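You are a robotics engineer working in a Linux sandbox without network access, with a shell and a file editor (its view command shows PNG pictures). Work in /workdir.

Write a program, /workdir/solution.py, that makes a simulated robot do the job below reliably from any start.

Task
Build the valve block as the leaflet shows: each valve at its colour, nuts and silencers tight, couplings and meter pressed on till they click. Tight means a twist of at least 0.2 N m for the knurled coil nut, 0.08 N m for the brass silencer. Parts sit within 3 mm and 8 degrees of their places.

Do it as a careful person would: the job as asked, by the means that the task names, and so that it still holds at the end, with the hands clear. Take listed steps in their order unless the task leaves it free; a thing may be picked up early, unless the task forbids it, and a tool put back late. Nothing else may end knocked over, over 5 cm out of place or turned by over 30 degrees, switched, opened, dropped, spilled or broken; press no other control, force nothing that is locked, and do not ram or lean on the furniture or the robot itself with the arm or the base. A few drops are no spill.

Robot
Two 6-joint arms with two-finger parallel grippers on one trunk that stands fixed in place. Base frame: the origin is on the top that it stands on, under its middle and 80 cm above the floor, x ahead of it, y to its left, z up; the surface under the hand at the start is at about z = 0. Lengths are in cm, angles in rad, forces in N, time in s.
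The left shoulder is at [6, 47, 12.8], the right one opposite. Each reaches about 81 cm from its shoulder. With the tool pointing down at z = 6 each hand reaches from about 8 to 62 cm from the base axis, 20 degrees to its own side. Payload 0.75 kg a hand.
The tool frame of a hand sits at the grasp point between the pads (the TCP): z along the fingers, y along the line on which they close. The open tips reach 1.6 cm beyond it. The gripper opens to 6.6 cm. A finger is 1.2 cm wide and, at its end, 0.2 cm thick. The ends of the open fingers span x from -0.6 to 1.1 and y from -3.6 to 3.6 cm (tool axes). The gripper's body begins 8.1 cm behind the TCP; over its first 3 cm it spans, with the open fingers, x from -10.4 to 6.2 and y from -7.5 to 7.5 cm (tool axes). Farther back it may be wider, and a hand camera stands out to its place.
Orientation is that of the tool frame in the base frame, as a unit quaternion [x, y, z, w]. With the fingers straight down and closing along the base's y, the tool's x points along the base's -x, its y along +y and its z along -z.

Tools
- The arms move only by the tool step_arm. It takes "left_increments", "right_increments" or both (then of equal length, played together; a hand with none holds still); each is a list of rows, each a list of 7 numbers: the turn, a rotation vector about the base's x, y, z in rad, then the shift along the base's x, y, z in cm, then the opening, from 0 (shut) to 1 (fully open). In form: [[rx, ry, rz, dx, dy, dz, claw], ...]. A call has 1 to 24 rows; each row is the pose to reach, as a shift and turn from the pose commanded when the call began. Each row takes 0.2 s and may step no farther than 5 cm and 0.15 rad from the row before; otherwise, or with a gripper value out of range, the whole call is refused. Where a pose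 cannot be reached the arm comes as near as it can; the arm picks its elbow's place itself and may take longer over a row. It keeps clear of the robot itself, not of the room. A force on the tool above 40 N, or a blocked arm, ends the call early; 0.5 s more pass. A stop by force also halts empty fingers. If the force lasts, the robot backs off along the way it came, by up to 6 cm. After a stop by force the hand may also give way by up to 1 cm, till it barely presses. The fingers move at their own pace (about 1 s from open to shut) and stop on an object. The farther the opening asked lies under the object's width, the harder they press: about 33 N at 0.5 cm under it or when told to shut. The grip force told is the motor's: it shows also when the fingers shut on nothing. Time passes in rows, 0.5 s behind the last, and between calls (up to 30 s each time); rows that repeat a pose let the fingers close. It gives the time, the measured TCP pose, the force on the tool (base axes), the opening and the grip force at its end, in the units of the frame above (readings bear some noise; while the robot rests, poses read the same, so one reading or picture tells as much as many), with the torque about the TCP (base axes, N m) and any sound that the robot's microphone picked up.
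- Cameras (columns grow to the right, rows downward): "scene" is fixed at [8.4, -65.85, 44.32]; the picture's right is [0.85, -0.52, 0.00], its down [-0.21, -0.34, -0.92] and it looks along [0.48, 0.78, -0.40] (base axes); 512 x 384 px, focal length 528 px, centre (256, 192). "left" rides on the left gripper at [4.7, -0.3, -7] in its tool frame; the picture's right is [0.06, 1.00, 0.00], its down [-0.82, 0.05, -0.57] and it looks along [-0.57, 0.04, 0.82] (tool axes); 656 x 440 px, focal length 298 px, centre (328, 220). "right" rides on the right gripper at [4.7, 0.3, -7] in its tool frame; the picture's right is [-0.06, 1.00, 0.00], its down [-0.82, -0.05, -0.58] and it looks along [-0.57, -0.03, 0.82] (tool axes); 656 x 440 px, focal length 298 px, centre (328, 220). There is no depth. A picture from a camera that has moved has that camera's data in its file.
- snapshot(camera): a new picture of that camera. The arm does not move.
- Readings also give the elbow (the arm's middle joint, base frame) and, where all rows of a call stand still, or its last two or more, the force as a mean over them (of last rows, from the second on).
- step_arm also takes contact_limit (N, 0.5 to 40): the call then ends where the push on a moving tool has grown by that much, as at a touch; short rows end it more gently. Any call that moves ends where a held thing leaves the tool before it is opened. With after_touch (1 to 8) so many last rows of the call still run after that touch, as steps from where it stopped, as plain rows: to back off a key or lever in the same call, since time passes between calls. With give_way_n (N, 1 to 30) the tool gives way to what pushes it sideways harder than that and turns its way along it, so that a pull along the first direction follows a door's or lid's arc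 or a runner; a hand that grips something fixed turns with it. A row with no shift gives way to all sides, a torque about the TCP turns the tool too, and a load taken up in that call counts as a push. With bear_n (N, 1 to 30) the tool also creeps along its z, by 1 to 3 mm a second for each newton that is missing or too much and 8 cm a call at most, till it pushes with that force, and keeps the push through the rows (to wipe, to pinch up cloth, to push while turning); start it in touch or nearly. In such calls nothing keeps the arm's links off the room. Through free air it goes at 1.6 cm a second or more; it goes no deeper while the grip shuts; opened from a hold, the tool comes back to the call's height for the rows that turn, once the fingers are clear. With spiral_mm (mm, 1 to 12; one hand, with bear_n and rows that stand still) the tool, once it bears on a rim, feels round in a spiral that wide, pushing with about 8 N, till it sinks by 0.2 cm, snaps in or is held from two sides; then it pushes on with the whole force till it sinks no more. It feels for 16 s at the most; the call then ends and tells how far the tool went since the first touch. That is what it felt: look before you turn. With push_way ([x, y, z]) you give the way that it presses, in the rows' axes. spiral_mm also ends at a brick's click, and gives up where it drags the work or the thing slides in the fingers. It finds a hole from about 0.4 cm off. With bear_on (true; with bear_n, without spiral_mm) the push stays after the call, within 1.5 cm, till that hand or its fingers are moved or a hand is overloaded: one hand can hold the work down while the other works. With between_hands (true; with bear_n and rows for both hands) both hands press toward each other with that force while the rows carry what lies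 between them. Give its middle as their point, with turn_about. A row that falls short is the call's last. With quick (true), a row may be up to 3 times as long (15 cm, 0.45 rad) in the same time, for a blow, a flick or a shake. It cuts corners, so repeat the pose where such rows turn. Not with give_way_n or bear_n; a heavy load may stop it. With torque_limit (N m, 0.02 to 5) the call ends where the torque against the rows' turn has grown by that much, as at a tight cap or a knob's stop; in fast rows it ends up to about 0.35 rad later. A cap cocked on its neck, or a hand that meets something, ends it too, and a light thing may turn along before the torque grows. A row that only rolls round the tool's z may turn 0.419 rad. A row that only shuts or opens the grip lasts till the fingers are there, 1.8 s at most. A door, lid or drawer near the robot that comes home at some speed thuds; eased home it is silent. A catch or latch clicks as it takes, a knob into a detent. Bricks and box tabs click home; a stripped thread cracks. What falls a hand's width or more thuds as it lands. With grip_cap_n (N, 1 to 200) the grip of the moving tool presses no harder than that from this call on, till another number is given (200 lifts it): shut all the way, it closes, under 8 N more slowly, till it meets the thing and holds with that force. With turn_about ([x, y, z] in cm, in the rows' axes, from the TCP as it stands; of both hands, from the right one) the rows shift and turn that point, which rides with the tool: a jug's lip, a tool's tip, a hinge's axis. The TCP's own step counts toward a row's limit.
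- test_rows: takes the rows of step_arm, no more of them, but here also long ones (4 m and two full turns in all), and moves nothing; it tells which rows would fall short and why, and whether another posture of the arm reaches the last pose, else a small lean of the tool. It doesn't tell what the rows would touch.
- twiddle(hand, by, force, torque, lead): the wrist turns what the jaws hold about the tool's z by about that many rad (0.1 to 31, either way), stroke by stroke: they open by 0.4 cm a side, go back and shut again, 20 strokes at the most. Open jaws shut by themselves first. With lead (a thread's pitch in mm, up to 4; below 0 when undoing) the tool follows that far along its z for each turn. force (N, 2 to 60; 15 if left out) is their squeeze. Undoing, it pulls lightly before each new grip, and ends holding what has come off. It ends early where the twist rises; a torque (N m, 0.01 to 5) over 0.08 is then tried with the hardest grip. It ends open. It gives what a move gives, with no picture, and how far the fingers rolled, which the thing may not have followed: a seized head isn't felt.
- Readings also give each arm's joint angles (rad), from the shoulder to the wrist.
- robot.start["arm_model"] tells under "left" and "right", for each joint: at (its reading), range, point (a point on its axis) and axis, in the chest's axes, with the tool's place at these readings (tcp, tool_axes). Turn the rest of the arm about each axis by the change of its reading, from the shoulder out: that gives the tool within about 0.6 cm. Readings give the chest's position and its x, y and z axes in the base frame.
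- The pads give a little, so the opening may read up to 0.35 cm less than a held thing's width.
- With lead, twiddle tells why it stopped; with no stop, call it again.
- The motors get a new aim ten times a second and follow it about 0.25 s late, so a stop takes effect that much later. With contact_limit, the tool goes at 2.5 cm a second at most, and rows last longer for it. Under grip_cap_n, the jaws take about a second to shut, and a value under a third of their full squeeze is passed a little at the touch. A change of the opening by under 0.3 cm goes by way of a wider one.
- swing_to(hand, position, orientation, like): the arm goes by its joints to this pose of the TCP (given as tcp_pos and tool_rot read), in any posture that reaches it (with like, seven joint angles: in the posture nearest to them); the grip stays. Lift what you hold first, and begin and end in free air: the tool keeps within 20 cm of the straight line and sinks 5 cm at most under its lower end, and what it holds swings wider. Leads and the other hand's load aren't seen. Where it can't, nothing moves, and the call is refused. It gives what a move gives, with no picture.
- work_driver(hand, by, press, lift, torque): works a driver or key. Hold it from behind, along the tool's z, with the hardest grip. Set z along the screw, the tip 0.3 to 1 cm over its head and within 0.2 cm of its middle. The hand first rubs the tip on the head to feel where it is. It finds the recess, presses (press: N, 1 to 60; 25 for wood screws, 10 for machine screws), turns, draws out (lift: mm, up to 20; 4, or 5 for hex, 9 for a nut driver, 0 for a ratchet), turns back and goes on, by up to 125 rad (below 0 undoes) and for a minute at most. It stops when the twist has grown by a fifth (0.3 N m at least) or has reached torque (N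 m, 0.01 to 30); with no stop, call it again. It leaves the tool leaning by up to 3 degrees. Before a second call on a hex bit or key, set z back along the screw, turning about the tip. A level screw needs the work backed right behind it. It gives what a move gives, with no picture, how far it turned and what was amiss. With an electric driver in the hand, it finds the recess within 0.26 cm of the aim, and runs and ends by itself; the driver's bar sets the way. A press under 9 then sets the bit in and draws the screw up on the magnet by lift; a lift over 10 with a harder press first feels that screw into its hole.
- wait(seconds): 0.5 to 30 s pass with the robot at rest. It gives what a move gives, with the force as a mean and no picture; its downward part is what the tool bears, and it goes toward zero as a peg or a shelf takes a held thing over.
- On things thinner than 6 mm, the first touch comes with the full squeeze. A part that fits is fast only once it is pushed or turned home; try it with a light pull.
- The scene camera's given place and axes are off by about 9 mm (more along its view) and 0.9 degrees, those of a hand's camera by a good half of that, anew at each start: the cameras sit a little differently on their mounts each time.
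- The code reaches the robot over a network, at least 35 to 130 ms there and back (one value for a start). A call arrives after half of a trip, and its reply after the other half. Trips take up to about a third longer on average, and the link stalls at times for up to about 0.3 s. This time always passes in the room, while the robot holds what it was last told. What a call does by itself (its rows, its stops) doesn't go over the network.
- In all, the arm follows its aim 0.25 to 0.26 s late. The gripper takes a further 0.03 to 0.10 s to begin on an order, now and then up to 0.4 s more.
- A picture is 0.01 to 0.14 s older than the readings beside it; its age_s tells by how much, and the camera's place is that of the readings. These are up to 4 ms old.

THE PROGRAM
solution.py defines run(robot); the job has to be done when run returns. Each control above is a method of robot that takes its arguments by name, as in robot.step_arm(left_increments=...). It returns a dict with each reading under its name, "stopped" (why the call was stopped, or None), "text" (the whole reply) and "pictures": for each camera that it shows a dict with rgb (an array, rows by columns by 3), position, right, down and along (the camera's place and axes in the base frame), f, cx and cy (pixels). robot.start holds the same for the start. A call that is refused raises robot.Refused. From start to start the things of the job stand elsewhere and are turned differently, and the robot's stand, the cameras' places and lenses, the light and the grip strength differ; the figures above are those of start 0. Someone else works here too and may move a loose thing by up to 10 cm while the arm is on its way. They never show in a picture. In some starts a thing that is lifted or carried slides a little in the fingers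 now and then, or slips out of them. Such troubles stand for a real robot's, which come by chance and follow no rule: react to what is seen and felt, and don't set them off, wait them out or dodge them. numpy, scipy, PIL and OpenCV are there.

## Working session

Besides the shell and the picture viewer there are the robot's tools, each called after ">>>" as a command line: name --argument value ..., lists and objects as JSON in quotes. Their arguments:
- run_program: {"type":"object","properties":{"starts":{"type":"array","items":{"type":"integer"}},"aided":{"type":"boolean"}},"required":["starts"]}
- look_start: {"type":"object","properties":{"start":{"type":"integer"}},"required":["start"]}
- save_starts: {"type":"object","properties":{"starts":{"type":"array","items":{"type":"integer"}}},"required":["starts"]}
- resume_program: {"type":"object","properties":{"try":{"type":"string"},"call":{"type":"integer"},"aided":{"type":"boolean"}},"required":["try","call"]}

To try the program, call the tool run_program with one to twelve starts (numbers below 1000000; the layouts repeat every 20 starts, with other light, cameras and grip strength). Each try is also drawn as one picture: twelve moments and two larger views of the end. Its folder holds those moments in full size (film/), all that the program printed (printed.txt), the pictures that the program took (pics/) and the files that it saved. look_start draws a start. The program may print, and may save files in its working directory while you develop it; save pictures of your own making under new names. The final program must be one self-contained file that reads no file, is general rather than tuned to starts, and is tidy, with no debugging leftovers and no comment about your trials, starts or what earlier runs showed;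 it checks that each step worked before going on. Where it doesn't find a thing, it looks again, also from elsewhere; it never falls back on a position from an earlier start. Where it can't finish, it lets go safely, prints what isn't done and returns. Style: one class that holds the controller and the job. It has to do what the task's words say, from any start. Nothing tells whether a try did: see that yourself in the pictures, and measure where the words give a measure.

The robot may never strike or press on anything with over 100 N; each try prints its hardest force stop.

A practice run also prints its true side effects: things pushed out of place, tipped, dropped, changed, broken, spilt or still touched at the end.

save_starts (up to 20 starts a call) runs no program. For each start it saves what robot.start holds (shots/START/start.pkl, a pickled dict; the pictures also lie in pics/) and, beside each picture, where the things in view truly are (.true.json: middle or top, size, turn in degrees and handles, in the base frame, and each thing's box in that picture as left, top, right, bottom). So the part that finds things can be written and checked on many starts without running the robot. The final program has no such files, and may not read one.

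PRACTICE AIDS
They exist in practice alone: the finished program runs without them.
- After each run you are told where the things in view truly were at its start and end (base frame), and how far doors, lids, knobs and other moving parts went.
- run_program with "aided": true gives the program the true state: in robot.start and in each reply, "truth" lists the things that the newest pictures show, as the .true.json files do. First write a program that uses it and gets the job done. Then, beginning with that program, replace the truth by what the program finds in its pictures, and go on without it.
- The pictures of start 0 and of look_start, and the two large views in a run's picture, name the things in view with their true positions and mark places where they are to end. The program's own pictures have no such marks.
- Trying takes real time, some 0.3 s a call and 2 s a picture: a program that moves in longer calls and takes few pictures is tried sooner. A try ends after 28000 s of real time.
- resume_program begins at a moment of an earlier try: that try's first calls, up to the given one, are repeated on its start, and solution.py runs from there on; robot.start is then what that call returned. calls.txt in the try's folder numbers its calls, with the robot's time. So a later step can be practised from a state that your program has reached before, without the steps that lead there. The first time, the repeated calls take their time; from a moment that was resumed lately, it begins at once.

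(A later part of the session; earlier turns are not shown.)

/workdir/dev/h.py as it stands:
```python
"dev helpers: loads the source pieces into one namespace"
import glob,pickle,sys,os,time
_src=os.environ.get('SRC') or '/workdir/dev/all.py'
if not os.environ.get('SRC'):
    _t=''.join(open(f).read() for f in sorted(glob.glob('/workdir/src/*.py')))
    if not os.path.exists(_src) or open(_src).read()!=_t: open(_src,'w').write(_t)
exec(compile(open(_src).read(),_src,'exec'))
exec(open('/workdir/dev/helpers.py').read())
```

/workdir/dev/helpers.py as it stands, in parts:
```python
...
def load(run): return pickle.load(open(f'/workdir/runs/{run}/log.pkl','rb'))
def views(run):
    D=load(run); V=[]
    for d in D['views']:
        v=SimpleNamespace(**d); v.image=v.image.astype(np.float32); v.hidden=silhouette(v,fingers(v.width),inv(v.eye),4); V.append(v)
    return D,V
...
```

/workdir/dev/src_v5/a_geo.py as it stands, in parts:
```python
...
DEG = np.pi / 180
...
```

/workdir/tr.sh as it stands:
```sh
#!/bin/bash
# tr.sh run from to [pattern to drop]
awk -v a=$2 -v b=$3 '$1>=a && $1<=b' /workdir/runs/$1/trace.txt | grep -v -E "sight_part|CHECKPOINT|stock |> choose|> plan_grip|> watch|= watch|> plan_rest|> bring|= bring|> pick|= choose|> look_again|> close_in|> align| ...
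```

```bash
cd /workdir; ./tr.sh 019_start409 144 154 | cut -c1-170; ./tr.sh 019_start409 186 197 | cut -c1-170; python - <<'E'
import pickle,numpy as np
np.set_printoptions(precision=2,suppress=True,linewidth=200)
exec(open('/workdir/dev/h.py').read())
for m in pickle.load(open('runs/019_start409/views.pkl','rb'))['views']:
    if 144<=m['n']<=154 or 186<=m['n']<=197: print(m['n'],m['tool'][:3,3],m['angles']/DEG,[t['centre'] for t in m['truth'] if 'silencer' in t['name']])
E
sed -n 143,156p runs/019_start409/calls.txt | cut -c1-150
```

```text
 144 208.0 step r 4 <0.95 -11.91 2.74 y-144 t0.4> F [1.8, 2.3, 3.5] Mz -0.02 w 3.03 q6 -2.84/-2.84 
 146 208.0 note close 0.83 <1.26 -11.64 0.10 y-3 t0.9>
 147 209.1 step r 1 <0.89 -12.00 2.44 y-143 t0.6> F [-5.1, -8.2, -0.1] Mz -0.01 w 3.03 q6 -2.84/-2.85 
 148 209.9 step r 1 <1.14 -11.73 2.86 y-143 t0.5> F [-5.1, -8.2, -0.9] Mz 0.03 w 3.03 q6 -2.85/-2.85 
 150 209.9 note close 0.84 <1.29 -11.64 0.10 y-3 t0.9>
 151 211.1 step r 1 <1.27 -11.59 2.87 y-144 t0.2> F [3.0, 5.6, -1.3] Mz 0.03 w 3.03 q6 -2.84/-2.84 
 153 211.1 note close 0.82 <1.28 -11.63 0.10 y58 t0.8>
 154 212.7 step r 1 <1.30 -11.62 2.88 y-144 t0.3> F [1.2, 2.3, 0.2] Mz -0.02 w 1.41 q6 -2.84/-2.84 
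 154 212.7 = close_in {kind=silencer pose=<-0.25 -0.00 2.78 y159 t0.0> width=1.41} 
 186 257.4 step r 1 <1.33 -11.47 2.73 y-142 t0.3> F [-4.5, -6.9, -1.0] Mz -0.01 w 2.96 q6 -2.85/-2.86 
 188 257.4 note close 0.80 <1.39 -11.39 0.00 y-3 t1.7>
 189 258.6 step r 1 <1.35 -11.45 2.75 y-143 t0.3> F [2.2, 3.2, -2.8] Mz 0.01 w 2.96 q6 -2.85/-2.85 
 191 258.6 note close 0.84 <1.38 -11.37 0.00 y-2 t1.5>
 192 259.9 step r 1 <1.33 -11.42 2.77 y-143 t0.3> F [3.5, 5.2, 0.4] Mz -0.02 w 1.44 q6 -2.84/-2.85 
 192 259.9 = close_in {kind=silencer pose=<-0.16 0.00 2.73 y-140 t0.0> width=1.44} 
 193 261.6 step r 24 {'torque_limit': 0.084} <1.44 -11.50 2.82 y-176 t0.5> F [-0.6, -0.5, 0.0] Mz -0.13 w 1.41 q6 -2.26/-2.26 row 4 : the torque grew by the amount asked
 193 261.6 > tighten right 0.08
 194 263.2 step r 5 <1.45 -11.50 2.83 y-178 t0.4> F [0.0, -1.5, 0.0] Mz 0.11 w 1.41 q6 -2.23/-2.20 
 195 264.8 step r 5 <1.47 -11.51 2.83 y178 t0.4> F [-2.0, -3.8, -0.3] Mz 0.05 w 1.41 q6 -2.16/-2.14 
 196 266.4 step r 5 <1.50 -11.53 2.84 y175 t0.3> F [-1.3, -0.7, 0.1] Mz 0.05 w 1.41 q6 -2.10/-2.08 
 196 266.4 = tighten 0.04 
 197 267.9 step r 21 {'torque_limit': 0.084} <2.20 -12.32 2.87 y132 t1.3> F [-0.4, -0.4, 0.5] Mz -0.01 w 0.0 q6 -1.37/-1.37 row 5 : the held thing left the tool
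 197 267.9 ! screw_home Setback('it slipped out of the fingers')
 197 267.9 PRINT silencer: it slipped out of the fingers
 197 267.9 > let_go silencer@(1.1, -11.8, 0) True
146 [  1.08 -11.81   2.74] [  56.44   18.38   95.88   -2.     61.61 -162.64] [[24.2, -22.2, 3.8]]
150 [  1.36 -11.58   2.87] [  56.3    19.38   94.06   -1.98   63.26 -163.23] [[24.2, -22.2, 3.8]]
153 [  1.45 -11.48   2.88] [  56.3    19.38   94.05   -2.03   62.89 -162.99] [[24.2, -22.2, 3.8]]
188 [  1.49 -11.35   2.73] [  56.5    18.99   94.92   -2.02   62.53 -163.79] [[24.2, -22.2, 3.8]]
191 [  1.49 -11.32   2.73] [  56.56   18.99   94.92   -2.11   62.46 -163.25] [[24.2, -22.2, 3.8]]
143 206.6 s step_arm
144 208.0 s step_arm
145 208.1 s snapshot
146 208.2 s snapshot
147 209.1 s step_arm
148 209.9 s step_arm
149 210.0 s snapshot
150 210.2 s snapshot
151 211.1 s step_arm
152 211.2 s snapshot
153 211.3 s snapshot
154 212.7 s step_arm
155 214.6 s step_arm
156 216.0 s step_arm
```

```bash
cd /workdir; wc -l src/*.py; cat src/a_geo.py src/c_arm.py
```

```text
   69 src/a_geo.py
  168 src/b_fit.py
   70 src/c_arm.py
  142 src/d_models.py
  222 src/e_find.py
  376 src/f_job.py
  254 src/g_stock.py
  405 src/h_work.py
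 1706 total
"""Builds the valve block with two soft arms that are guided by their hand cameras.

Lengths are in cm. A pose is a 4x4 matrix, a twist is [turn, shift].
"""
from collections import namedtuple
from contextlib import suppress
from functools import cache
from itertools import product
from types import SimpleNamespace

import cv2
import numpy as np
from numpy.linalg import inv, norm
from scipy.spatial import ConvexHull
from scipy.spatial.transform import Rotation

DEG = np.pi / 180
UP = np.array([0.0, 0.0, 1.0])


# ---------------------------------------------------------------- geometry

def pose(turn=(0, 0, 0), shift=(0, 0, 0)):
    """A pose from a rotation (vector or matrix) and a shift."""
    result = np.eye(4)
    turn = np.array(turn, float)
    result[:3, :3] = turn if turn.ndim == 2 else cv2.Rodrigues(turn)[0]
    result[:3, 3] = shift
    return result


def at(x=0.0, y=0.0, z=0.0, yaw=0.0):
    return pose(UP * yaw, (x, y, z))


def apply(frame, points):
    return np.asarray(points, float) @ frame[:3, :3].T + frame[:3, 3]


def twist(start, end):
    """The turn and the shift that lead from one pose to another, in their common axes."""
    turn = Rotation.from_matrix(end[:3, :3] @ start[:3, :3].T).as_rotvec()
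    return np.r_[turn, end[:3, 3] - start[:3, 3]]


def moved(frame, step):
    return pose(pose(step[:3])[:3, :3] @ frame[:3, :3], frame[:3, 3] + step[3:])


def raised(frame, height):
    return at(z=height) @ frame


def tilt_of(frame):
    return np.arccos(np.clip(frame[2, 2], -1, 1))


def yaw_of(frame):
    return np.arctan2(frame[1, 0] - frame[0, 1], frame[0, 0] + frame[1, 1])


def wrapped(angle):
    return (angle + np.pi) % (2 * np.pi) - np.pi


def pointing(place, yaw=0.0, pitch=0.0, roll=0.0):
    """A tool pose with the fingers down; a positive pitch points them away from the camera."""
    turn = Rotation.from_euler("ZYX", [yaw, -pitch, roll])
    return pose(turn.as_matrix() @ np.diag([-1.0, 1.0, -1.0]), place)


# ---------------------------------------------------------------- arm kinematics

JOINTS = [0, 1, 3, 4, 5, 6]
WRIST = np.array([0.0, 0.0, -20.0])   # in tool axes
REACH, EASY_REACH = 60.1, 58.8   # from the shoulder to the wrist, with the elbow still a little bent


def arm_of(start, name):
    """The joint axes of an arm, from the robot's own description."""
    model = start["arm_model"][name]
    chest = pose(Rotation.from_matrix(np.transpose(start["chest axes"])).as_matrix(), start["chest position"])
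    axes = np.array(model["axis"], float)[JOINTS] @ chest[:3, :3].T
    tool = pose(Rotation.from_matrix(np.transpose(model["tool_axes"])).as_matrix(), model["tcp"])
    return SimpleNamespace(home=np.array(model["at"])[JOINTS], limits=np.array(model["range"])[JOINTS],
                           axes=axes / norm(axes, axis=1)[:, None], tool=chest @ tool,
                           points=apply(chest, np.array(model["point"])[JOINTS]))


def forward(arm, angles):
    """The tool's pose and the twist of the tool for each radian of each joint."""
    frame, axes, points = np.eye(4), [], []
    for axis, point, angle in zip(arm.axes, arm.points, angles - arm.home):
        axes.append(frame[:3, :3] @ axis)
        points.append(apply(frame, point))
        turn = cv2.Rodrigues(axis * angle)[0]
        frame = frame @ pose(turn, point - turn @ point)
    frame = frame @ arm.tool
    return frame, np.c_[axes, np.cross(axes, frame[:3, 3] - points)].T


def inverse(arm, frame, angles):
    """The joint angles for a pose, nearest to the given ones; None where there are none."""
    for _ in range(40):
        now, jacobian = forward(arm, angles)
        error = twist(now, frame)
        if np.abs(error).max() < 1e-4:
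            return angles
        step = np.linalg.lstsq(jacobian, error, rcond=None)[0]
        angles = angles + step * min(1, 0.5 / np.abs(step).max())
    return None


def wrist_offset(arm, tool):
    return apply(tool, WRIST) - arm.points[1]


def stretch(arm, tool):
    return norm(wrist_offset(arm, tool))


def leaned(arm, tool):
    """A pose that is barely out of reach, leant about the finger tips toward the shoulder; any other as it is."""
    wrist, pivot = wrist_offset(arm, tool), at(*apply(tool, 2 * UP))
    axis = np.cross(tool[:3, 2], wrist / norm(wrist))
    angle = (norm(wrist) - REACH + 0.08) / (2 - WRIST[2]) / norm(axis)
    return pivot @ pose(axis / norm(axis) * angle) @ inv(pivot) @ tool if 0 < angle < 3.5 * DEG else tool


def posture(arm, tool):
    """The joint angles for a pose with the elbow up; None where it is out of reach."""
    wrist, home = wrist_offset(arm, tool), wrist_offset(arm, arm.tool)
    if norm(wrist) > REACH:
        return None
    seed = arm.home.copy()
    seed[0] += np.arctan2(np.cross(home, wrist)[2], home[:2] @ wrist[:2]) * arm.axes[0, 2]
    turned, jacobian = forward(arm, seed)
    seed[5] += twist(turned, tool)[:3] @ jacobian[:3, 5]
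    return inverse(arm, tool, seed)
```

```bash
cd /workdir; cat src/h_work.py
```

```text
    # ------------------------------------------------------------ taking and putting down

    def close_in(self, hand, kind, frame, level, grip, width):
        """Centres the open fingers on a part by eye, shuts them and checks the hold."""
        tool = frame @ grip
        for last in (False, False, True):
            self.settle(hand, tool)
            view = self.look(hand)
            for starts in (np.zeros((1, 3)), np.vstack([np.zeros(3), ring(0.6, 0, corners=6)])):
                found = max((fit_resting(view, kind, at(*start) @ frame @ at(yaw=spin * DEG), level, (14, 8, 4, 3, 2), model)
                             for start, spin, model in product(starts, kind.spins, kind.close_ups)), key=lambda found: found.score)
                if found.score > 0.55:
                    break
            self.note("close", found.score, found.pose)
            if found.score < 0.33:
                raise Setback("it isn't between the fingers")
            middle = apply(found.pose, kind.middle)
            turn = 0 if kind.round else twist(frame, found.pose)[2]
            shift = at(*middle, turn) @ at(*-apply(frame, kind.middle))
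            frame, tool = shift @ frame, shift @ tool
            miss = twist(np.eye(4), inv(view.tool) @ tool)
            if last or np.all(np.abs(miss[2:]) < [5 * DEG, 0.16 if kind.torque else 0.3, 0.35, 0.25]):
                break
        if np.any(np.abs(miss[3:]) > [0.6, 0.9, 0.5]):
            raise Setback("the fingers don't get round it")
        self.set_fingers(hand, 0)
        if not -0.5 < self.width(hand) - width < 0.3:
            self.set_fingers(hand, width + 2)
            raise Setback("the fingers didn't get hold of it")
        spin = twist(np.eye(4), inv(frame) @ found.pose)[2] if len(kind.spins) > 1 else 0
        return SimpleNamespace(kind=kind, pose=at(miss[3], 0, miss[5]) @ inv(grip) @ at(yaw=spin), width=self.width(hand))

    def pick(self, seat):
        """Picks up a part for a seat. Gives the hand, and whether the part can go straight there."""
        self.base[2, 3] = inv(self.bench)[2, 3]
        part = self.choose(seat)
        for looks in range(4):
            plan = self.plan_grip(part, seat)
            hand, frame = plan.hand, self.base @ part.place
            standoff = frame @ plan.grip @ at(z=-STANDOFF)
            way = twist(self.tool(hand), standoff)
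            hand.opening = plan.opening
            if looks and norm(way[3:]) < 2.5 and norm(way[:3]) < 20 * DEG:
                break
            self.travel(hand, standoff)
            if looks < 3:
                self.look_again(hand, part)
        tool = frame @ plan.grip
        self.move(hand, self.reading_for(hand, tool @ at(z=-2.6)), pace=1.5)
        self.settle(hand, tool @ at(z=-2.6), 0.25, 0.5, 2)
        self.failed_grips.append(inv(self.base) @ tool)
        if not self.move(hand, self.reading_for(hand, tool), pace=1, **{"contact_limit": 22} if plan.room < 0.5 else {}):
            raise Setback("something is in the fingers' way")
        hand.held = self.close_in(hand, part.kind, frame, part.level, plan.grip, plan.width)
        self.loose = [other for other in self.loose if other is not part]
        self.failed_grips.pop()
        self.lift(hand, 4.5)
        return hand, plan.direct

    def check_hold(self, hand, view, pushed):
        """Sees whether the held part has slid across the pads or along the fingers, or a push has turned it."""
        kind, held, fixed = hand.held.kind, hand.held.pose, 0.002
        spin = 0.02 if not kind.round or len(kind.spins) > 1 else fixed / 4
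        sight, axes = [(view, inv(hand.camera), view.hidden)], pose(held[:3, :3].T, kind.middle)

        def rated(doubt, turn, across, along, start):
            found = max((fit(sight, model, held, [fixed / 4, turn, spin, across, 0.1, along], (14, 8, 4, 3, 2), start @ held, axes)
                         for model in kind.close_ups), key=lambda found: found.score)
            needless = turn > fixed and abs(twist(held, found.pose)[1]) < 5 * DEG
            return found.score - doubt - needless, found.pose

        fits = [rated(0, fixed / 4, 0.3, fixed, np.eye(4))]
        fits += [rated(0.03, fixed / 4, fixed, 0.3, at(z=slid)) for slid in (0, 0.45)]
        fits += [rated(0.1 if pushed else 0.2, 0.1, 0.3, 0.3, pose((0, lean * DEG, 0), UP * (PADS + 0.2)) @ at(z=-PADS))
                 for lean in ((0, -14, 14, -28, 28) if pushed else (0, -14, 14))]
        score, found = max(fits, key=lambda option: option[0])
        if score > 0.3:
            hand.held.pose = found

    def watch(self, hand, search=False, pushed=False):
        """Measures the held part and the manifold in one picture; gives that, and whether it showed the manifold."""
        view = self.look(hand)
        self.check_hold(hand, view, pushed)
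        view.hidden = view.hidden | silhouette(view, hand.held.kind.model, inv(hand.camera) @ hand.held.pose, 4)
        return view, self.follow_manifold(view, search)

    def release(self, hand, height=STANDOFF):
        hand.held = None
        self.set_fingers(hand, self.width(hand) + 1.5, rows=3)
        self.lift(hand, height)

    def put_down(self, hand, seat):
        """Puts the held part on a free spot, for the other hand or for a better grip."""
        kind = hand.held.kind
        for _ in range(4):
            frame = self.plan_rest(hand, seat)
            level = foot_of(kind, frame)
            tool = frame @ inv(hand.held.pose)
            lookout = self.drawn_in(hand, raised(tool @ at(-2), 7))
            self.travel(hand, raised(tool, 4) if self.angles_for(hand, lookout) is None else lookout)
            spot = SimpleNamespace(kind=kind, place=inv(self.base) @ frame, level=level, stands=True, merit=1)
            view, _ = self.watch(hand)
            if norm((self.base @ spot.place - frame)[:2, 3]) > 1.5:
                continue
            area = np.vstack([ring(radius, level, *frame[:2, 3]) for radius in np.linspace(0.3, kind.width / 2 + 0.3, 5)])
            pixels = in_sight(view, area[outside(BLOCK, area) > 0.8])
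            if len(pixels) < 10 or likeness(view, "bench", pixels[None]).mean() > 0.8:
                break
            self.ruled_out.append(spot)
        else:
            raise Setback("there is no free spot for it")
        tool = frame @ inv(hand.held.pose)
        tool = raised(tool, level + 0.08 - self.lowest(hand, tool))
        self.move(hand, self.reading_for(hand, raised(tool, 3.5)), self.reading_for(hand, raised(tool, 1.3)), pace=2)
        self.settle(hand, raised(tool, 1.3), 0.2, 0.4, 2)
        self.move(hand, self.reading_for(hand, tool), pace=0.6)
        if self.tool(hand)[2, 3] > tool[2, 3] + 0.2:
            self.settle(hand, tool, 0.5, 0.2, 1)
        spot.stands = tilt_of(frame) < 60 * DEG
        spot.place = inv(self.base) @ (at(*frame[:2, 3], level, yaw_of(frame)) if spot.stands else frame)
        self.loose.append(spot)
        self.at_seat = False
        self.release(hand)

    # ------------------------------------------------------------ fitting

    def held_pose(self, hand):
        return self.tool(hand) @ hand.held.pose

    def refind_manifold(self, hand):
        """Looks for the manifold from farther off, as it has been moved."""
        for stance in ((0, 15, 0, 30), (-50, 15, 0, 32), (0, 25, -20, 36)):
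            view = self.view_of(hand, (-2, 0, 0), *stance)
            if self.follow_manifold(view, search=True):
                return
        raise Setback("the manifold isn't in sight")

    def align(self, hand, goal):
        """Brings the held part to a pose over the manifold, by eye."""
        for _ in range(4):
            self.settle(hand, goal @ inv(hand.held.pose), 0.1, 0.25, 3)
            self.watch(hand)
            if self.askew(hand) or norm((self.held_pose(hand) - goal)[:2, 3]) < 0.12:
                return

    @staticmethod
    def askew(hand):
        """Whether the held part has turned between the pads."""
        return hand.held.pose[2, 2] > -np.cos(7 * DEG)

    def feel_for_peg(self, hand, seat, hover, spiral):
        """Lowers the held part onto its peg, and feels round where it lands on the rim; tells whether it went on."""
        for depth in (0.3, 0.65):
            self.move(hand, self.shouldered(hand, hand.angles, seat.peg - depth - self.held_pose(hand)[2, 3]), pace=0.4)
            if self.push(hand) > 9:
                break
        if seat.kind.torque:
            self.bear(hand, 6)
        groping = spiral and self.held_pose(hand)[2, 3] > seat.peg - 0.3
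        if groping:
            self.bear(hand, 6, np.zeros((2, 6)), spiral_mm=spiral)
        self.watch(hand, pushed=True)
        foot = self.held_pose(hand)[:3, 3]
        over = foot[2] < seat.peg - (0.22 if spiral else 0.3) and norm(foot[:2] - seat.place[:2]) < 0.45
        if self.clicked or over and not self.askew(hand):
            if groping and not self.clicked:
                self.settle(hand, raised(hover, foot[2] - hover[2, 3]) @ inv(hand.held.pose), 0.15, 0.3, 2)
            return True
        self.ease_off(hand)
        caught = not self.move(hand, self.shouldered(hand, hand.angles, 1.2), pace=0.4, contact_limit=11)
        return caught and seat.kind.torque > 0

    def start_on_peg(self, hand, seat):
        """Carries the held part to its peg and feels it on; tells whether that worked."""
        self.clicked, self.at_seat = False, True
        for _ in range(3):
            goal = self.plan_seating(hand, seat, inv(hand.held.pose))[1]
            if goal is None:
                return False
            hover = raised(goal, seat.peg + 0.4 - seat.place[2])
            self.travel(hand, self.overhead(hand, hover @ inv(hand.held.pose)))
            before = self.tool(hand)
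            if not self.watch(hand, search=True)[1]:
                self.refind_manifold(hand)
            elif norm((self.tool(hand) - before)[:3, 3]) < 1.5:
                break
        for spiral in (0, 0, 3, 5, 5) if seat.kind.torque or seat.kind.clicks else (4, 6, 6):
            if not self.askew(hand):
                tool = hover @ inv(hand.held.pose)
                self.move(hand, self.reading_for(hand, self.drawn_in(hand, raised(tool, 1.5))), pace=2.5)
                self.move(hand, self.reading_for(hand, raised(tool, 0.2)), pace=1)
                self.align(hand, hover)
            if self.askew(hand):
                break
            if self.feel_for_peg(hand, seat, hover, spiral):
                return True
            self.lift(hand, max(0.5, seat.peg + 0.6 - self.held_pose(hand)[2, 3]))
        return False

    def slide_home(self, hand, seat):
        """Slides the held part down its stud, and wiggles it over the dowel where it catches."""
        low = max(seat.place[2] + 0.1, DOWEL_TOP - 0.55)
        for stop in [DOWEL_TOP + 0.4] * 2 * (low < DOWEL_TOP) + [low] * 2:
            frame = self.held_pose(hand)
            if frame[2, 3] > stop + 0.25:
                tool = at(*seat.place[:2], 0, 0 if seat.kind.keyed else yaw_of(frame)) @ inv(hand.held.pose)
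                heights = np.linspace(frame[2, 3], stop, 2 + int((frame[2, 3] - stop) / 1.8))[1:]
                self.move(hand, *(self.reading_for(hand, raised(tool, height)) for height in heights), pace=0.7,
                          contact_limit=20)
                self.watch(hand, pushed=True)
        for wiggle in (3, 7):
            frame = self.held_pose(hand)
            if frame[2, 3] < low + 0.3:
                break
            turns = wiggle * DEG * np.sin(np.arange(12) * np.pi / 5) * (np.arange(12) < 10)
            self.bear(hand, 5, np.outer(turns - seat.kind.keyed * yaw_of(frame), np.eye(6)[2]))
            self.watch(hand, pushed=True)
        return True

    def press_home(self, hand, seat):
        """Presses the held part on, ever harder, till it clicks."""
        for force in (10, 13, 16):
            if not self.clicked:
                self.bear(hand, force)
        return self.clicked

    def regrip(self, hand, seat, frame):
        """Takes hold of a part that is on its peg, from above it."""
        kind, tool = seat.kind, self.tool(hand)
        grip = self.grip_on(kind, np.arctan2(-tool[0, 1], tool[1, 1]) - yaw_of(frame) if kind.round else 0)
        grip = raised(grip, max(0, 0.15 - kind.tips))
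        height = tool[2, 3] - (frame @ grip)[2, 3]
        if height > 3.2:
            self.move(hand, self.reading_for(hand, raised(frame @ grip, 2.2)), pace=2)
        if height > 1.2:
            self.settle(hand, raised(frame @ grip, 1.8), 0.25, 0.5, 3)
            self.move(hand, self.reading_for(hand, frame @ grip), pace=1)
        hand.held = self.close_in(hand, kind, frame, frame[2, 3], grip, kind.width)

    def follow_peg(self, hand, seat):
        """Shifts the job's frame to where the held part shows its peg to be."""
        self.base = at(*seat.place[:2] - self.held_pose(hand)[:2, 3]) @ self.base

    def wind_back(self, hand, seat, height):
        """Lets go of a threaded part, rolls the wrist back and takes hold again."""
        self.follow_peg(hand, seat)
        hand.held = None
        self.set_fingers(hand, seat.kind.width + 1.4)
        if seat.place[2] < 1:
            self.lift(hand, 2.5)
        if not self.roll(hand, -STROKE - self.rolled(hand), 0.41, torque_limit=0.25):
            raise Setback("the open fingers catch on something")
        self.regrip(hand, seat, at(*seat.place[:2], height))

    def tighten(self, hand, needed):
        """Turns on in small steps while the torque grows; gives the highest torque that the part has borne."""
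        torques = []
        while len(torques) < 9 and self.rolled(hand) < STROKE + 0.12:
            self.roll(hand, 0.04 + 0.25 * needed, 0.05, still=3)
            torques.append(self.twisting(hand))
            if len(torques) > 1 and (np.mean(torques[-2:]) > needed + 0.03 or max(torques[-2:]) < 0.025):
                break
        return max((np.mean(pair) for pair in zip(torques, torques[1:])), default=0)

    def stroke(self, hand, needed):
        """Turns the held part as far as the wrist rolls; tells whether it got tight on the way."""
        for _ in range(4):
            ran = self.roll(hand, STROKE - self.rolled(hand), 0.245, torque_limit=0.04 + 0.55 * needed)
            if abs(self.width(hand) - hand.held.width) > 0.25:
                raise Setback("the fingers slide off it")
            borne = 0 if ran and self.twisting(hand) < 0.02 + 0.4 * needed else self.tighten(hand, needed)
            if borne > 0.02 + 0.4 * needed or self.rolled(hand) > STROKE - 0.5:
                break
        return borne > needed + 0.01

    def screw_home(self, hand, seat):
        """Screws the held part down stroke by stroke; tells whether it is tight."""
        kind = seat.kind
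        height = np.clip(self.held_pose(hand)[2, 3], seat.place[2], seat.peg - 0.44)
        for _ in range(12):
            start = self.rolled(hand)
            if self.stroke(hand, kind.torque):
                self.follow_peg(hand, seat)
                return True
            height = max(seat.place[2], height - kind.pitch * (self.rolled(hand) - start) / (2 * np.pi))
            self.wind_back(hand, seat, height)
        return False

    def inspect(self, hand, seat):
        """From above a seat, the pose in which a part sits on its peg; None where there is none."""
        kind, view = seat.kind, self.look(hand)
        clear, hidden = view.hidden, silhouette(view, kind.model, inv(view.camera) @ at(*seat.place), 6)
        view.hidden = clear | hidden
        self.follow_manifold(view)
        spin = 0.05 if not kind.round or len(kind.spins) > 1 else 0.0005
        heights = np.arange(seat.place[2], seat.peg - 0.2, 0.5)
        screens = [shape for shape in self.scene[1:] if shape.planes is not None
                   and norm((shape.points.mean(0) - seat.place)[:2]) < 7 and shape.points[:, 2].max() > seat.place[2] + 0.1]
        guesses = [at(*seat.place[:2], height, turn * DEG) for height in heights for turn in kind.spins]
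        fits = [fit([(view, inv(view.camera), clear)], model + placed(screens, inv(guess), 0), guess,
                    [0.002, 0.002, spin, 0.006, 0.006, 0.3], (6, 4, 2)) for guess, model in product(guesses, kind.close_ups)]
        found = max(fits, key=lambda found: found.score - 0.01 * found.pose[2, 3])
        self.note("inspect", found.score, found.pose)
        return found.pose if found.score > 0.33 and found.pose[2, 3] > seat.place[2] - 0.45 else None

    def return_to(self, seat):
        """Takes an empty hand over a seat. Gives the hand and the pose of the part on the peg, if there is one."""
        hand = self.hands_for(seat)[0]
        spins = [0, np.pi / 2, -np.pi / 2] if seat.kind is METER else [0]
        grip = min((self.grip_on(seat.kind, spin) for spin in spins), key=lambda grip: self.plan_seating(hand, seat, grip)[0])
        goal = self.plan_seating(hand, seat, grip)[1]
        if goal is None:
            raise Setback("no hand reaches the seat")
        hand.opening = min(seat.kind.width + 1.4, FULL_OPENING)
        self.travel(hand, self.overhead(hand, goal @ grip))
        if not self.follow_manifold(self.look(hand), search=True):
            self.refind_manifold(hand)
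        self.travel(hand, self.overhead(hand, goal @ grip))
        return hand, self.inspect(hand, seat)

    def bring(self, seat):
        """Gets a loose part onto a seat's peg, putting it down on the way as often as need be."""
        for _ in range(7):
            hand, direct = self.pick(seat)
            if direct and self.start_on_peg(hand, seat):
                return hand
            self.put_down(hand, seat)
        raise Setback("it doesn't go on")

    @staticmethod
    def is_home(seat, frame):
        return frame[2, 3] < seat.place[2] + 0.27 and (seat.kind.round or abs(yaw_of(frame)) < 7 * DEG)

    def fill(self, seat):
        """Fits the part of one seat and checks it; tells whether that was done."""
        kind = seat.kind
        drive_home = self.screw_home if kind.torque else self.press_home if kind.clicks else self.slide_home
        self.at_seat, self.failed_grips, fast, misfits = False, [], False, 0
        for _ in range(10):
            on_peg = False
            try:
                hand, frame = self.return_to(seat) if self.at_seat else (None, None)
                if frame is None:
                    self.loose = [] if self.at_seat else self.loose
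                    self.at_seat, fast, misfits = False, False, 0
                    hand = self.bring(seat)
                if not (fast and self.is_home(seat, frame)):
                    on_peg = True
                    if not hand.held:
                        self.regrip(hand, seat, frame)
                    fast = drive_home(hand, seat)
                    if self.is_stuck(hand, seat, fast, misfits):
                        on_peg = False
                        self.lift(hand, seat.peg + 1.5 - seat.place[2])
                        raise Setback("it is stuck on its peg")
                    self.release(hand)
                    frame = self.inspect(hand, seat)
                if frame is None:
                    raise Setback("it isn't to be seen on its peg")
                if not (fast and self.is_home(seat, frame)):
                    misfits += 1
                    raise Setback("it isn't home")
                self.scene = self.scene + placed(kind.model, at(*seat.place, yaw_of(frame)), 0.5)
                return True
            except (Setback, self.robot.Refused) as trouble:
                print(f"{kind.name}: {trouble}")
                self.let_go(seat, on_peg)
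        return False

    def is_stuck(self, hand, seat, fast, misfits):
        """Whether the held part should come off its peg for a fresh start."""
        if seat.kind.torque or seat.kind.clicks and fast:
            return False
        if seat.kind.clicks:
            self.watch(hand, pushed=True)
        high = self.held_pose(hand)[2, 3] > seat.place[2] + (0.2 if seat.kind.clicks else 0.9)
        return high and (misfits > 1 or self.askew(hand))

    def let_go(self, seat, on_peg):
        """Frees the hands after a setback; a part that is being carried is put down first."""
        for hand in self.hands:
            if hand.held and not on_peg:
                with suppress(Setback, self.robot.Refused):
                    self.put_down(hand, seat)
            if hand.held or self.lowest(hand, self.tool(hand)) < CLEAR - 1:
                with suppress(Setback, self.robot.Refused):
                    self.release(hand)

    def run(self):
        try:
            self.take_stock(self.calibrate())
            while self.seats and self.fill(self.seats[0]):
                print(f"{self.seats.pop(0).kind.name} fitted")
        except (Setback, self.robot.Refused) as trouble:
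            print(trouble)
        for hand in self.hands:
            with suppress(Setback, self.robot.Refused):
                if not hand.parked:
                    self.park(hand)
        print("Not done: " + ", ".join(seat.kind.name for seat in self.seats) if self.seats else "The valve block is built.")


def run(robot):
    ValveBlockJob(robot).run()
```

```bash
cd /workdir; cat src/f_job.py
```

```text
# ---------------------------------------------------------------- the controller and the job

PLAY = np.array([0.3, 1.5, 0.5, 0.4, 0.45, 0.4]) * DEG   # command that a joint's friction takes up when it turns back
STIFFNESS = 22   # the newtons with which a hand presses for each cm that it is kept from its command
BLOCKED = 15   # the push from below that friction alone doesn't explain
CLEAR = 8.8   # the height at which the hand and its load pass over everything
STANDOFF = 5.5   # how far the hand stays back for a close look at a part
STROKE = 2.85   # how far the wrist rolls to either side to turn a threaded part
IDLE_TORQUE = 0.035   # the share of the wrist's own friction in its torque reading

# Where the hands look at the bench from: x, y to the hand's own side, and the pitch in degrees.
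SURVEYS = [[(20, 28, 0), (31, 32, 0), (41, 30, 12), (38, 12, 15), (29, 10, 0), (19, 9, 0)],
           [(14, 20, -12), (24, 44, 0), (36, 42, 10), (34, 22, 0), (33, 4, 22), (24, 3, 0), (15, 8, -10)]]
# How the hands look at the manifold to calibrate: yaw, pitch and roll in degrees, and the distance.
CALIBRATION = [(0, 0, 0, 24), (0, 28, 0, 23), (0, 10, -25, 26), (-55, 0, 0, 23), (-100, 28, 0, 28),
               (-25, 15, 0, 27), (20, 15, -10, 25), (-75, 15, 0, 26)]


class Setback(Exception):
    """A step didn't work out, so the part has to be looked for again."""


class ValveBlockJob:
    """Calibrates both arms on the manifold, then fetches, fits and checks one part after the other."""

    def __init__(self, robot):
        self.robot = robot
        self.reply = robot.start
        self.base = np.eye(4)   # the robot's base in the manifold's frame
        self.bench = np.eye(4)   # the mat and what is round it, in the robot's base frame
        self.scene = manifold()   # with the parts that are on it
        self.seats = list(SEATS)   # those that are still to be filled
        self.loose = []   # the parts on the bench, in the robot's base frame
        self.ruled_out = []   # the places on the bench that have proved to be no part or no free spot
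        self.failed_grips = []   # the tool's poses in which picking up didn't work, in the robot's base frame
        self.at_seat = False   # whether the present part may have got onto its peg
        self.clicked = False
        self.hands = [self.new_hand("left", 1), self.new_hand("right", -1)]

    def new_hand(self, name, side):
        start = self.robot.start
        arm = arm_of(start, name)
        tool = self.read_pose(name)
        angles = inverse(arm, tool, arm.home)
        mount = inv(tool) @ self.camera_pose(start["pictures"][name])
        return SimpleNamespace(name=name, side=side, arm=arm, angles=angles, aim=angles, slack=np.zeros(6),
                               opening=FULL_OPENING, mount=mount, camera=mount, white=np.ones(3), errors=np.zeros(12),
                               sightings=[], held=None, parked=False)

    def note(self, *things):
        pass

    # ------------------------------------------------------------ readings

    def read_pose(self, name):
        return pose(Rotation.from_quat(self.reply[name + "_tool_rot"]).as_matrix(), self.reply[name + "_tcp_pos"])

    @staticmethod
    def camera_pose(picture):
        axes = np.transpose([picture["right"], picture["down"], picture["along"]])
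        return pose(Rotation.from_matrix(axes).as_matrix(), picture["position"])

    def width(self, hand):
        return self.reply[hand.name + "_grip_width"]

    def twisting(self, hand):
        """The torque that a hand puts on what it screws down."""
        return self.reply[hand.name + "_moment"][2] - IDLE_TORQUE

    def push(self, hand):
        """The force against the hand from below."""
        return self.reply[hand.name + "_ft_force"][2]

    def listen(self, reply):
        self.clicked |= "snap" in str(reply.get("heard"))

    def note_pose(self, hand, tool, near):
        angles = inverse(hand.arm, tool, near)
        angles = near if angles is None else angles
        hand.slack = (hand.slack - (angles - hand.angles)).clip(-PLAY / 2, PLAY / 2)
        hand.angles = angles

    def tool(self, hand, angles=None):
        """Where the hand truly is, in the manifold's frame."""
        angles = hand.angles if angles is None else angles
        return self.base @ forward(hand.arm, angles + hand.errors[:6])[0] @ pose(hand.errors[6:9], hand.errors[9:])

    def angles_for(self, hand, tool):
        """The readings at which the hand has this pose, or None if it can't take it."""
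        angles = posture(hand.arm, leaned(hand.arm, inv(self.base) @ tool @ inv(pose(hand.errors[6:9], hand.errors[9:]))))
        if angles is None:
            return None
        angles = wrapped(angles - hand.errors[:6])
        return angles if np.all(np.abs(angles - hand.arm.limits.mean(1)) < np.ptp(hand.arm.limits, 1) / 2 - 0.06) else None

    # ------------------------------------------------------------ moving

    def step(self, hand, rows, **options):
        """Plays twists of the commanded pose; tells whether all of them ran."""
        rows = [[*map(float, row), hand.opening / FULL_OPENING] for row in rows]
        self.reply = self.robot.step_arm(**{hand.name + "_increments": rows}, **options)
        self.note_pose(hand, self.read_pose(hand.name), np.array(self.reply[hand.name + "_joint angles"])[JOINTS])
        self.listen(self.reply)
        ran = not self.reply["stopped"] and "out of reach" not in self.reply["text"]
        if not ran:
            hand.aim, hand.slack = hand.angles, np.zeros(6)
        if hand.held and ("left the tool" in str(self.reply["stopped"]) or self.width(hand) < hand.held.width - 0.8):
            hand.held, self.loose = None, []
            raise Setback("it slipped out of the fingers")
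        return ran

    def play(self, hand, aims, **options):
        """Commands these joint angles row by row; tells whether all rows ran."""
        for first in range(0, len(aims), 24):
            part = aims[first:first + 24]
            start = forward(hand.arm, hand.aim)[0]
            hand.slack, hand.aim = hand.slack + part[-1] - hand.aim, part[-1]
            if not self.step(hand, [twist(start, forward(hand.arm, aim)[0]) for aim in part], **options):
                return False
        return True

    def rows_to(self, hand, start, end, pace):
        """Eases from one set of joint angles to another, by at most pace cm a row."""
        span = twist(forward(hand.arm, start)[0], forward(hand.arm, end)[0])
        turn = max(norm(span[:3]), np.abs(end - start).max())
        count = int(np.ceil(max(norm(span[3:]) / pace, turn / min(0.125, 0.05 * pace), 0.3) * 1.1 + 0.6))
        while True:
            shares = np.cumsum(np.minimum(np.minimum(np.arange(1, count + 1), np.arange(count, 0, -1)), 2.5))
            aims = [start + (end - start) * share / shares[-1] for share in shares]
            frames = [forward(hand.arm, aim)[0] for aim in [start] + aims]
            steps = np.array([twist(a, b) for a, b in zip(frames, frames[1:])])
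            if norm(steps[:, :3], axis=1).max() < 0.14 and norm(steps[:, 3:], axis=1).max() < 4.7:
                return aims
            count += 1

    def move(self, hand, *goals, pace=4.0, **options):
        """Moves through joint readings; a joint that turns back first takes up its play."""
        aims, lead, slack = [], hand.aim - hand.angles, hand.slack
        for start, goal in zip([hand.angles, *goals], goals):
            needed = np.where(np.abs(goal - start) > 0.04 * DEG, np.sign(goal - start) * 0.45 * PLAY, slack)
            lead, slack = lead + needed - slack, needed
            aims += self.rows_to(hand, start + lead, goal + lead, pace)
        return self.play(hand, aims, **options)

    @staticmethod
    def shouldered(hand, angles, height):
        """These angles, with the hand lifted by the shoulder alone, which doesn't make it sway."""
        return angles + np.eye(6)[1] * height / forward(hand.arm, angles)[1][5, 1]

    def ease_off(self, hand):
        """Lifts the command till the hand no longer presses down."""
        self.play(hand, [self.shouldered(hand, hand.aim, max(0, self.push(hand)) / STIFFNESS)])

    def reading_for(self, hand, tool):
        angles = self.angles_for(hand, tool)
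        if angles is None:
            raise Setback("the hand can't take the pose")
        return angles

    def settle(self, hand, tool, across=0.15, along=0.15, tries=4):
        """Corrects the hand's pose till it is near enough; tells whether it got there."""
        goal = self.reading_for(hand, tool)
        for left in range(tries, -1, -1):
            error = twist(self.tool(hand), self.tool(hand, goal))
            if self.push(hand) > BLOCKED:
                self.ease_off(hand)
                return False
            if norm(error[3:5]) < across and abs(error[5]) < along and norm(error[:3]) < 1.2 * DEG:
                return True
            change = goal - hand.angles
            if not left or not self.move(hand, hand.angles + np.where(np.abs(change) > 0.1 * DEG, 0.8 * change, 0)):
                return False

    def drawn_in(self, hand, tool):
        """The nearest pose toward the shoulder that the hand takes with ease."""
        for _ in range(60):
            wrist = self.base[:3, :3] @ wrist_offset(hand.arm, inv(self.base) @ tool)
            if norm(wrist) < EASY_REACH:
                break
            tool = at(*-0.3 * wrist[:2] / norm(wrist[:2])) @ tool
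        return tool

    @staticmethod
    def lowest(hand, tool):
        points = gripper(FULL_OPENING).points
        if hand.held:
            points = np.vstack([points, apply(hand.held.pose, hand.held.kind.corners)])
        return apply(tool, points)[:, 2].min()

    def overhead(self, hand, tool):
        return self.drawn_in(hand, raised(tool, max(0, CLEAR - self.lowest(hand, tool))))

    def lift(self, hand, height):
        """Takes the hand straight up."""
        tool, steps = self.tool(hand), np.linspace(0, height, int(height / 2.5) + 2)[1:]
        goals = [self.angles_for(hand, raised(tool, step)) for step in steps if step > 1.2]
        self.move(hand, self.shouldered(hand, hand.angles, 1.0), *(goal for goal in goals if goal is not None), pace=2)

    def travel(self, hand, tool):
        """Goes up, across and down to a pose, with the other hand out of the way."""
        for other in self.hands:
            if other is not hand and not other.parked:
                self.park(other)
        hand.parked = False
        self.cross_to(hand, tool)

    def above(self, hand, angles):
        """The readings that put the hand clear of everything, over where it is at the given ones."""
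        tool = self.tool(hand, angles)
        straight = self.angles_for(hand, self.overhead(hand, tool))
        return self.shouldered(hand, angles, max(0, CLEAR - self.lowest(hand, tool))) if straight is None else straight

    def cross_to(self, hand, tool):
        span, goals = twist(self.tool(hand), tool), [self.reading_for(hand, tool)]
        if norm(span[3:5]) > 2 or norm(span[:3]) > 20 * DEG:
            up, over = self.above(hand, hand.angles), self.above(hand, goals[0])
            halfway = (up + over) / 2
            sag = CLEAR - self.lowest(hand, self.tool(hand, halfway))
            goals = [up, *([self.shouldered(hand, halfway, sag + 0.5)] if sag > 0.5 else []), over, *goals]
        distinct = [goal for goal, after in zip(goals, goals[1:]) if min(norm(goal - after), norm(goal - hand.angles)) > 0.01]
        if not self.move(hand, *distinct, goals[-1]):
            raise Setback("the arm was stopped on its way")

    def park(self, hand):
        self.cross_to(hand, self.base @ pointing((22, 38 * hand.side, 25)))
        hand.parked = True

    def set_fingers(self, hand, opening, rows=1):
        hand.opening = min(opening, FULL_OPENING)
        self.step(hand, np.zeros((rows, 6)))

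    def bear(self, hand, force, rows=np.zeros((8, 6)), **options):
        """Pushes the hand along its fingers with a force."""
        self.step(hand, rows, bear_n=force, **options)
        hand.aim, hand.slack = hand.angles, np.zeros(6)

    @staticmethod
    def rolled(hand):
        """How far the last joint is told to roll, clockwise as seen from behind the hand."""
        return -hand.side * hand.aim[5]

    def roll(self, hand, by, pace, still=0, **options):
        """Rolls the last joint alone, by pace rad a row; tells whether it got there."""
        shares = [*np.linspace(0, 1, int(abs(by) / pace) + 2)[1:], *[1] * still]
        return self.play(hand, [hand.aim - np.eye(6)[5] * hand.side * by * share for share in shares], **options)

    # ------------------------------------------------------------ seeing

    def look(self, hand):
        """A picture of the hand's camera, taken at rest."""
        for _ in range(4):
            before = forward(hand.arm, hand.angles)[0]
            reply = self.robot.snapshot(camera=hand.name)
            self.listen(reply)
            picture = reply["pictures"][hand.name]
            tool = self.camera_pose(picture) @ inv(hand.mount)
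            self.note_pose(hand, tool, hand.angles)
            if norm(tool[:3, 3] - before[:3, 3]) < 0.13:
                break
        view = SimpleNamespace(image=cv2.GaussianBlur(picture["rgb"].astype(np.float32), (0, 0), 0.7),
                               focal=picture["f"], centre=np.array([picture["cx"], picture["cy"]]) - 0.5,
                               hand=hand, angles=hand.angles, width=self.width(hand), greys=np.zeros((0, 3)))
        self.frame_view(view)
        return view

    def frame_view(self, view):
        view.tool = self.tool(view.hand, view.angles)
        view.camera = view.tool @ view.hand.camera
        view.hidden = silhouette(view, fingers(view.width), inv(view.hand.camera), 4)

    def calibrate_camera(self, hand, views):
        """Finds the camera's true place on the hand from the fingers, which alone stay sharp in a mean of views."""
        mean = SimpleNamespace(**{**vars(views[0]), "image": np.mean([view.image for view in views], 0)})
        fits = [fit([(mean, inv(hand.mount), None)], fingers(mean.width), np.eye(4), [0.5 * DEG] * 3 + [0.4] * 3,
                    (30, 15, 8, 4, 2), at(x, 0, z)) for x in (-0.6, 0, 0.6) for z in (-0.8, 0, 0.8)]
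        hand.camera = inv(max(fits, key=lambda found: found.score).pose) @ hand.mount

    def calibrate_arms(self):
        """Fits the base's place and each arm's errors to all sightings of the manifold."""
        spread = np.r_[0.15 * DEG, 0.15 * DEG, 1, 30, 30, 30, np.tile([2 * DEG] * 6 + [0.3 * DEG] * 3 + [0.06] * 3, 2)]
        noise = np.array([0.25 * DEG] * 3 + [0.08] * 3)
        for tolerance in (100, 30, 8, 4, 4):
            level = np.r_[np.cross(UP, self.base[:3, 2])[:2], np.zeros(4)]
            information = np.diag(spread ** -2.0)
            pull = -information @ np.r_[level, self.hands[0].errors, self.hands[1].errors]
            for index, hand in enumerate(self.hands):
                for angles, seen in hand.sightings:
                    tool = self.tool(hand, angles)
                    slope = np.zeros((6, 30))
                    slope[:, :6] = np.eye(6)
                    slope[3:, :3] = np.cross(np.eye(3), tool[:3, 3]).T
                    joints = np.kron(np.eye(2), self.base[:3, :3]) @ forward(hand.arm, angles + hand.errors[:6])[1]
                    slope[:, 6 + 12 * index:18 + 12 * index] = np.c_[joints, np.kron(np.eye(2), tool[:3, :3])]
                    slope, miss = slope / noise[:, None], twist(tool, seen) / noise
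                    trust = 1 / (1 + (norm(miss) / tolerance) ** 2)
                    information += trust * slope.T @ slope
                    pull += trust * slope.T @ miss
            change = np.linalg.solve(information, pull)
            self.base = pose(change[:3], change[3:6]) @ self.base
            for hand, errors in zip(self.hands, change[6:].reshape(2, 12)):
                hand.errors = hand.errors + errors

    def sight_manifold(self, view, search=False):
        """Corrects a view's pose by the manifold in it; tells whether that could be seen."""
        block = track_manifold(view, self.scene) if view.hand.sightings else None
        if block is None and search:
            block = find_manifold(view, inv(self.base) @ view.camera, self.scene)
            if block is not None:
                if not any(hand.sightings for hand in self.hands):
                    self.base = inv(at(*block[:3, 3], yaw_of(block)))
                    self.frame_view(view)
                block = self.base @ block
        if block is None:
            return False
        view.tool, view.camera = inv(block) @ view.tool, inv(block) @ view.camera
        return True

    def follow_manifold(self, view, search=False):
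        """Shifts the job's frame to where a view shows the manifold, which stands loose on the mat."""
        expected = view.tool
        if not self.sight_manifold(view, search):
            return False
        turn = twist(expected, view.tool)[2]
        self.base = at(*view.tool[:3, 3], turn) @ at(*-expected[:3, 3]) @ self.base
        return True

    def survey(self, hand, stations):
        views = []
        for x, y, pitch in stations:
            self.travel(hand, self.drawn_in(hand, self.base @ pointing((x, y * hand.side, 23), 0, pitch * DEG)))
            views.append(self.look(hand))
        return views

    def view_of(self, hand, point, yaw, pitch, roll, distance):
        """A picture with a point in its middle; the angles are in degrees and mirrored for the right hand."""
        tool = pointing((0, 0, 0), yaw * hand.side * DEG, pitch * DEG, roll * hand.side * DEG)
        tool = at(*point - apply(tool, np.array([4.7, 0, -7]) + np.array([-0.2, 0, 0.98]) * distance)) @ tool
        self.travel(hand, self.overhead(hand, raised(tool, max(0, 13.5 - tool[2, 3]))))
        return self.look(hand)

    def add_sighting(self, view):
        self.frame_view(view)
        if self.sight_manifold(view, search=True):
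            view.hand.sightings.append((view.angles, view.tool))
            self.calibrate_arms()
            view.greys = colours_at(view, [(x, y, 0) for x in (-5.5, -3.5, -1.5, 2.4) for y in (-9, -3, 3, 9)])

    def calibrate(self):
        """Finds the manifold, and by it the errors of the arms and cameras. Gives the views that it took."""
        views = []
        for stations in SURVEYS:
            for hand in self.hands:
                fresh = self.survey(hand, stations)
                views += fresh
                self.calibrate_camera(hand, [view for view in views if view.hand is hand])
                for view in fresh[::-1]:
                    self.add_sighting(view)
            if any(hand.sightings for hand in self.hands):
                break
        else:
            raise Setback("the manifold isn't in sight")
        for hand in self.hands[::-1]:
            enough = len(hand.sightings) + 5
            for stance in CALIBRATION:
                if len(hand.sightings) < enough:
                    views.append(self.view_of(hand, (-2, 0, 0), *stance))
                    self.add_sighting(views[-1])
            if len(hand.sightings) < 3:
                raise Setback(f"the {hand.name} camera doesn't show the manifold")
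            greys = np.vstack([view.greys for view in views if view.hand is hand])
            greys = greys[greys.max(1) < 235]
            hand.white = np.median(greys / greys.mean(1, keepdims=True), 0)
        self.bench = inv(self.base)
        return views
```

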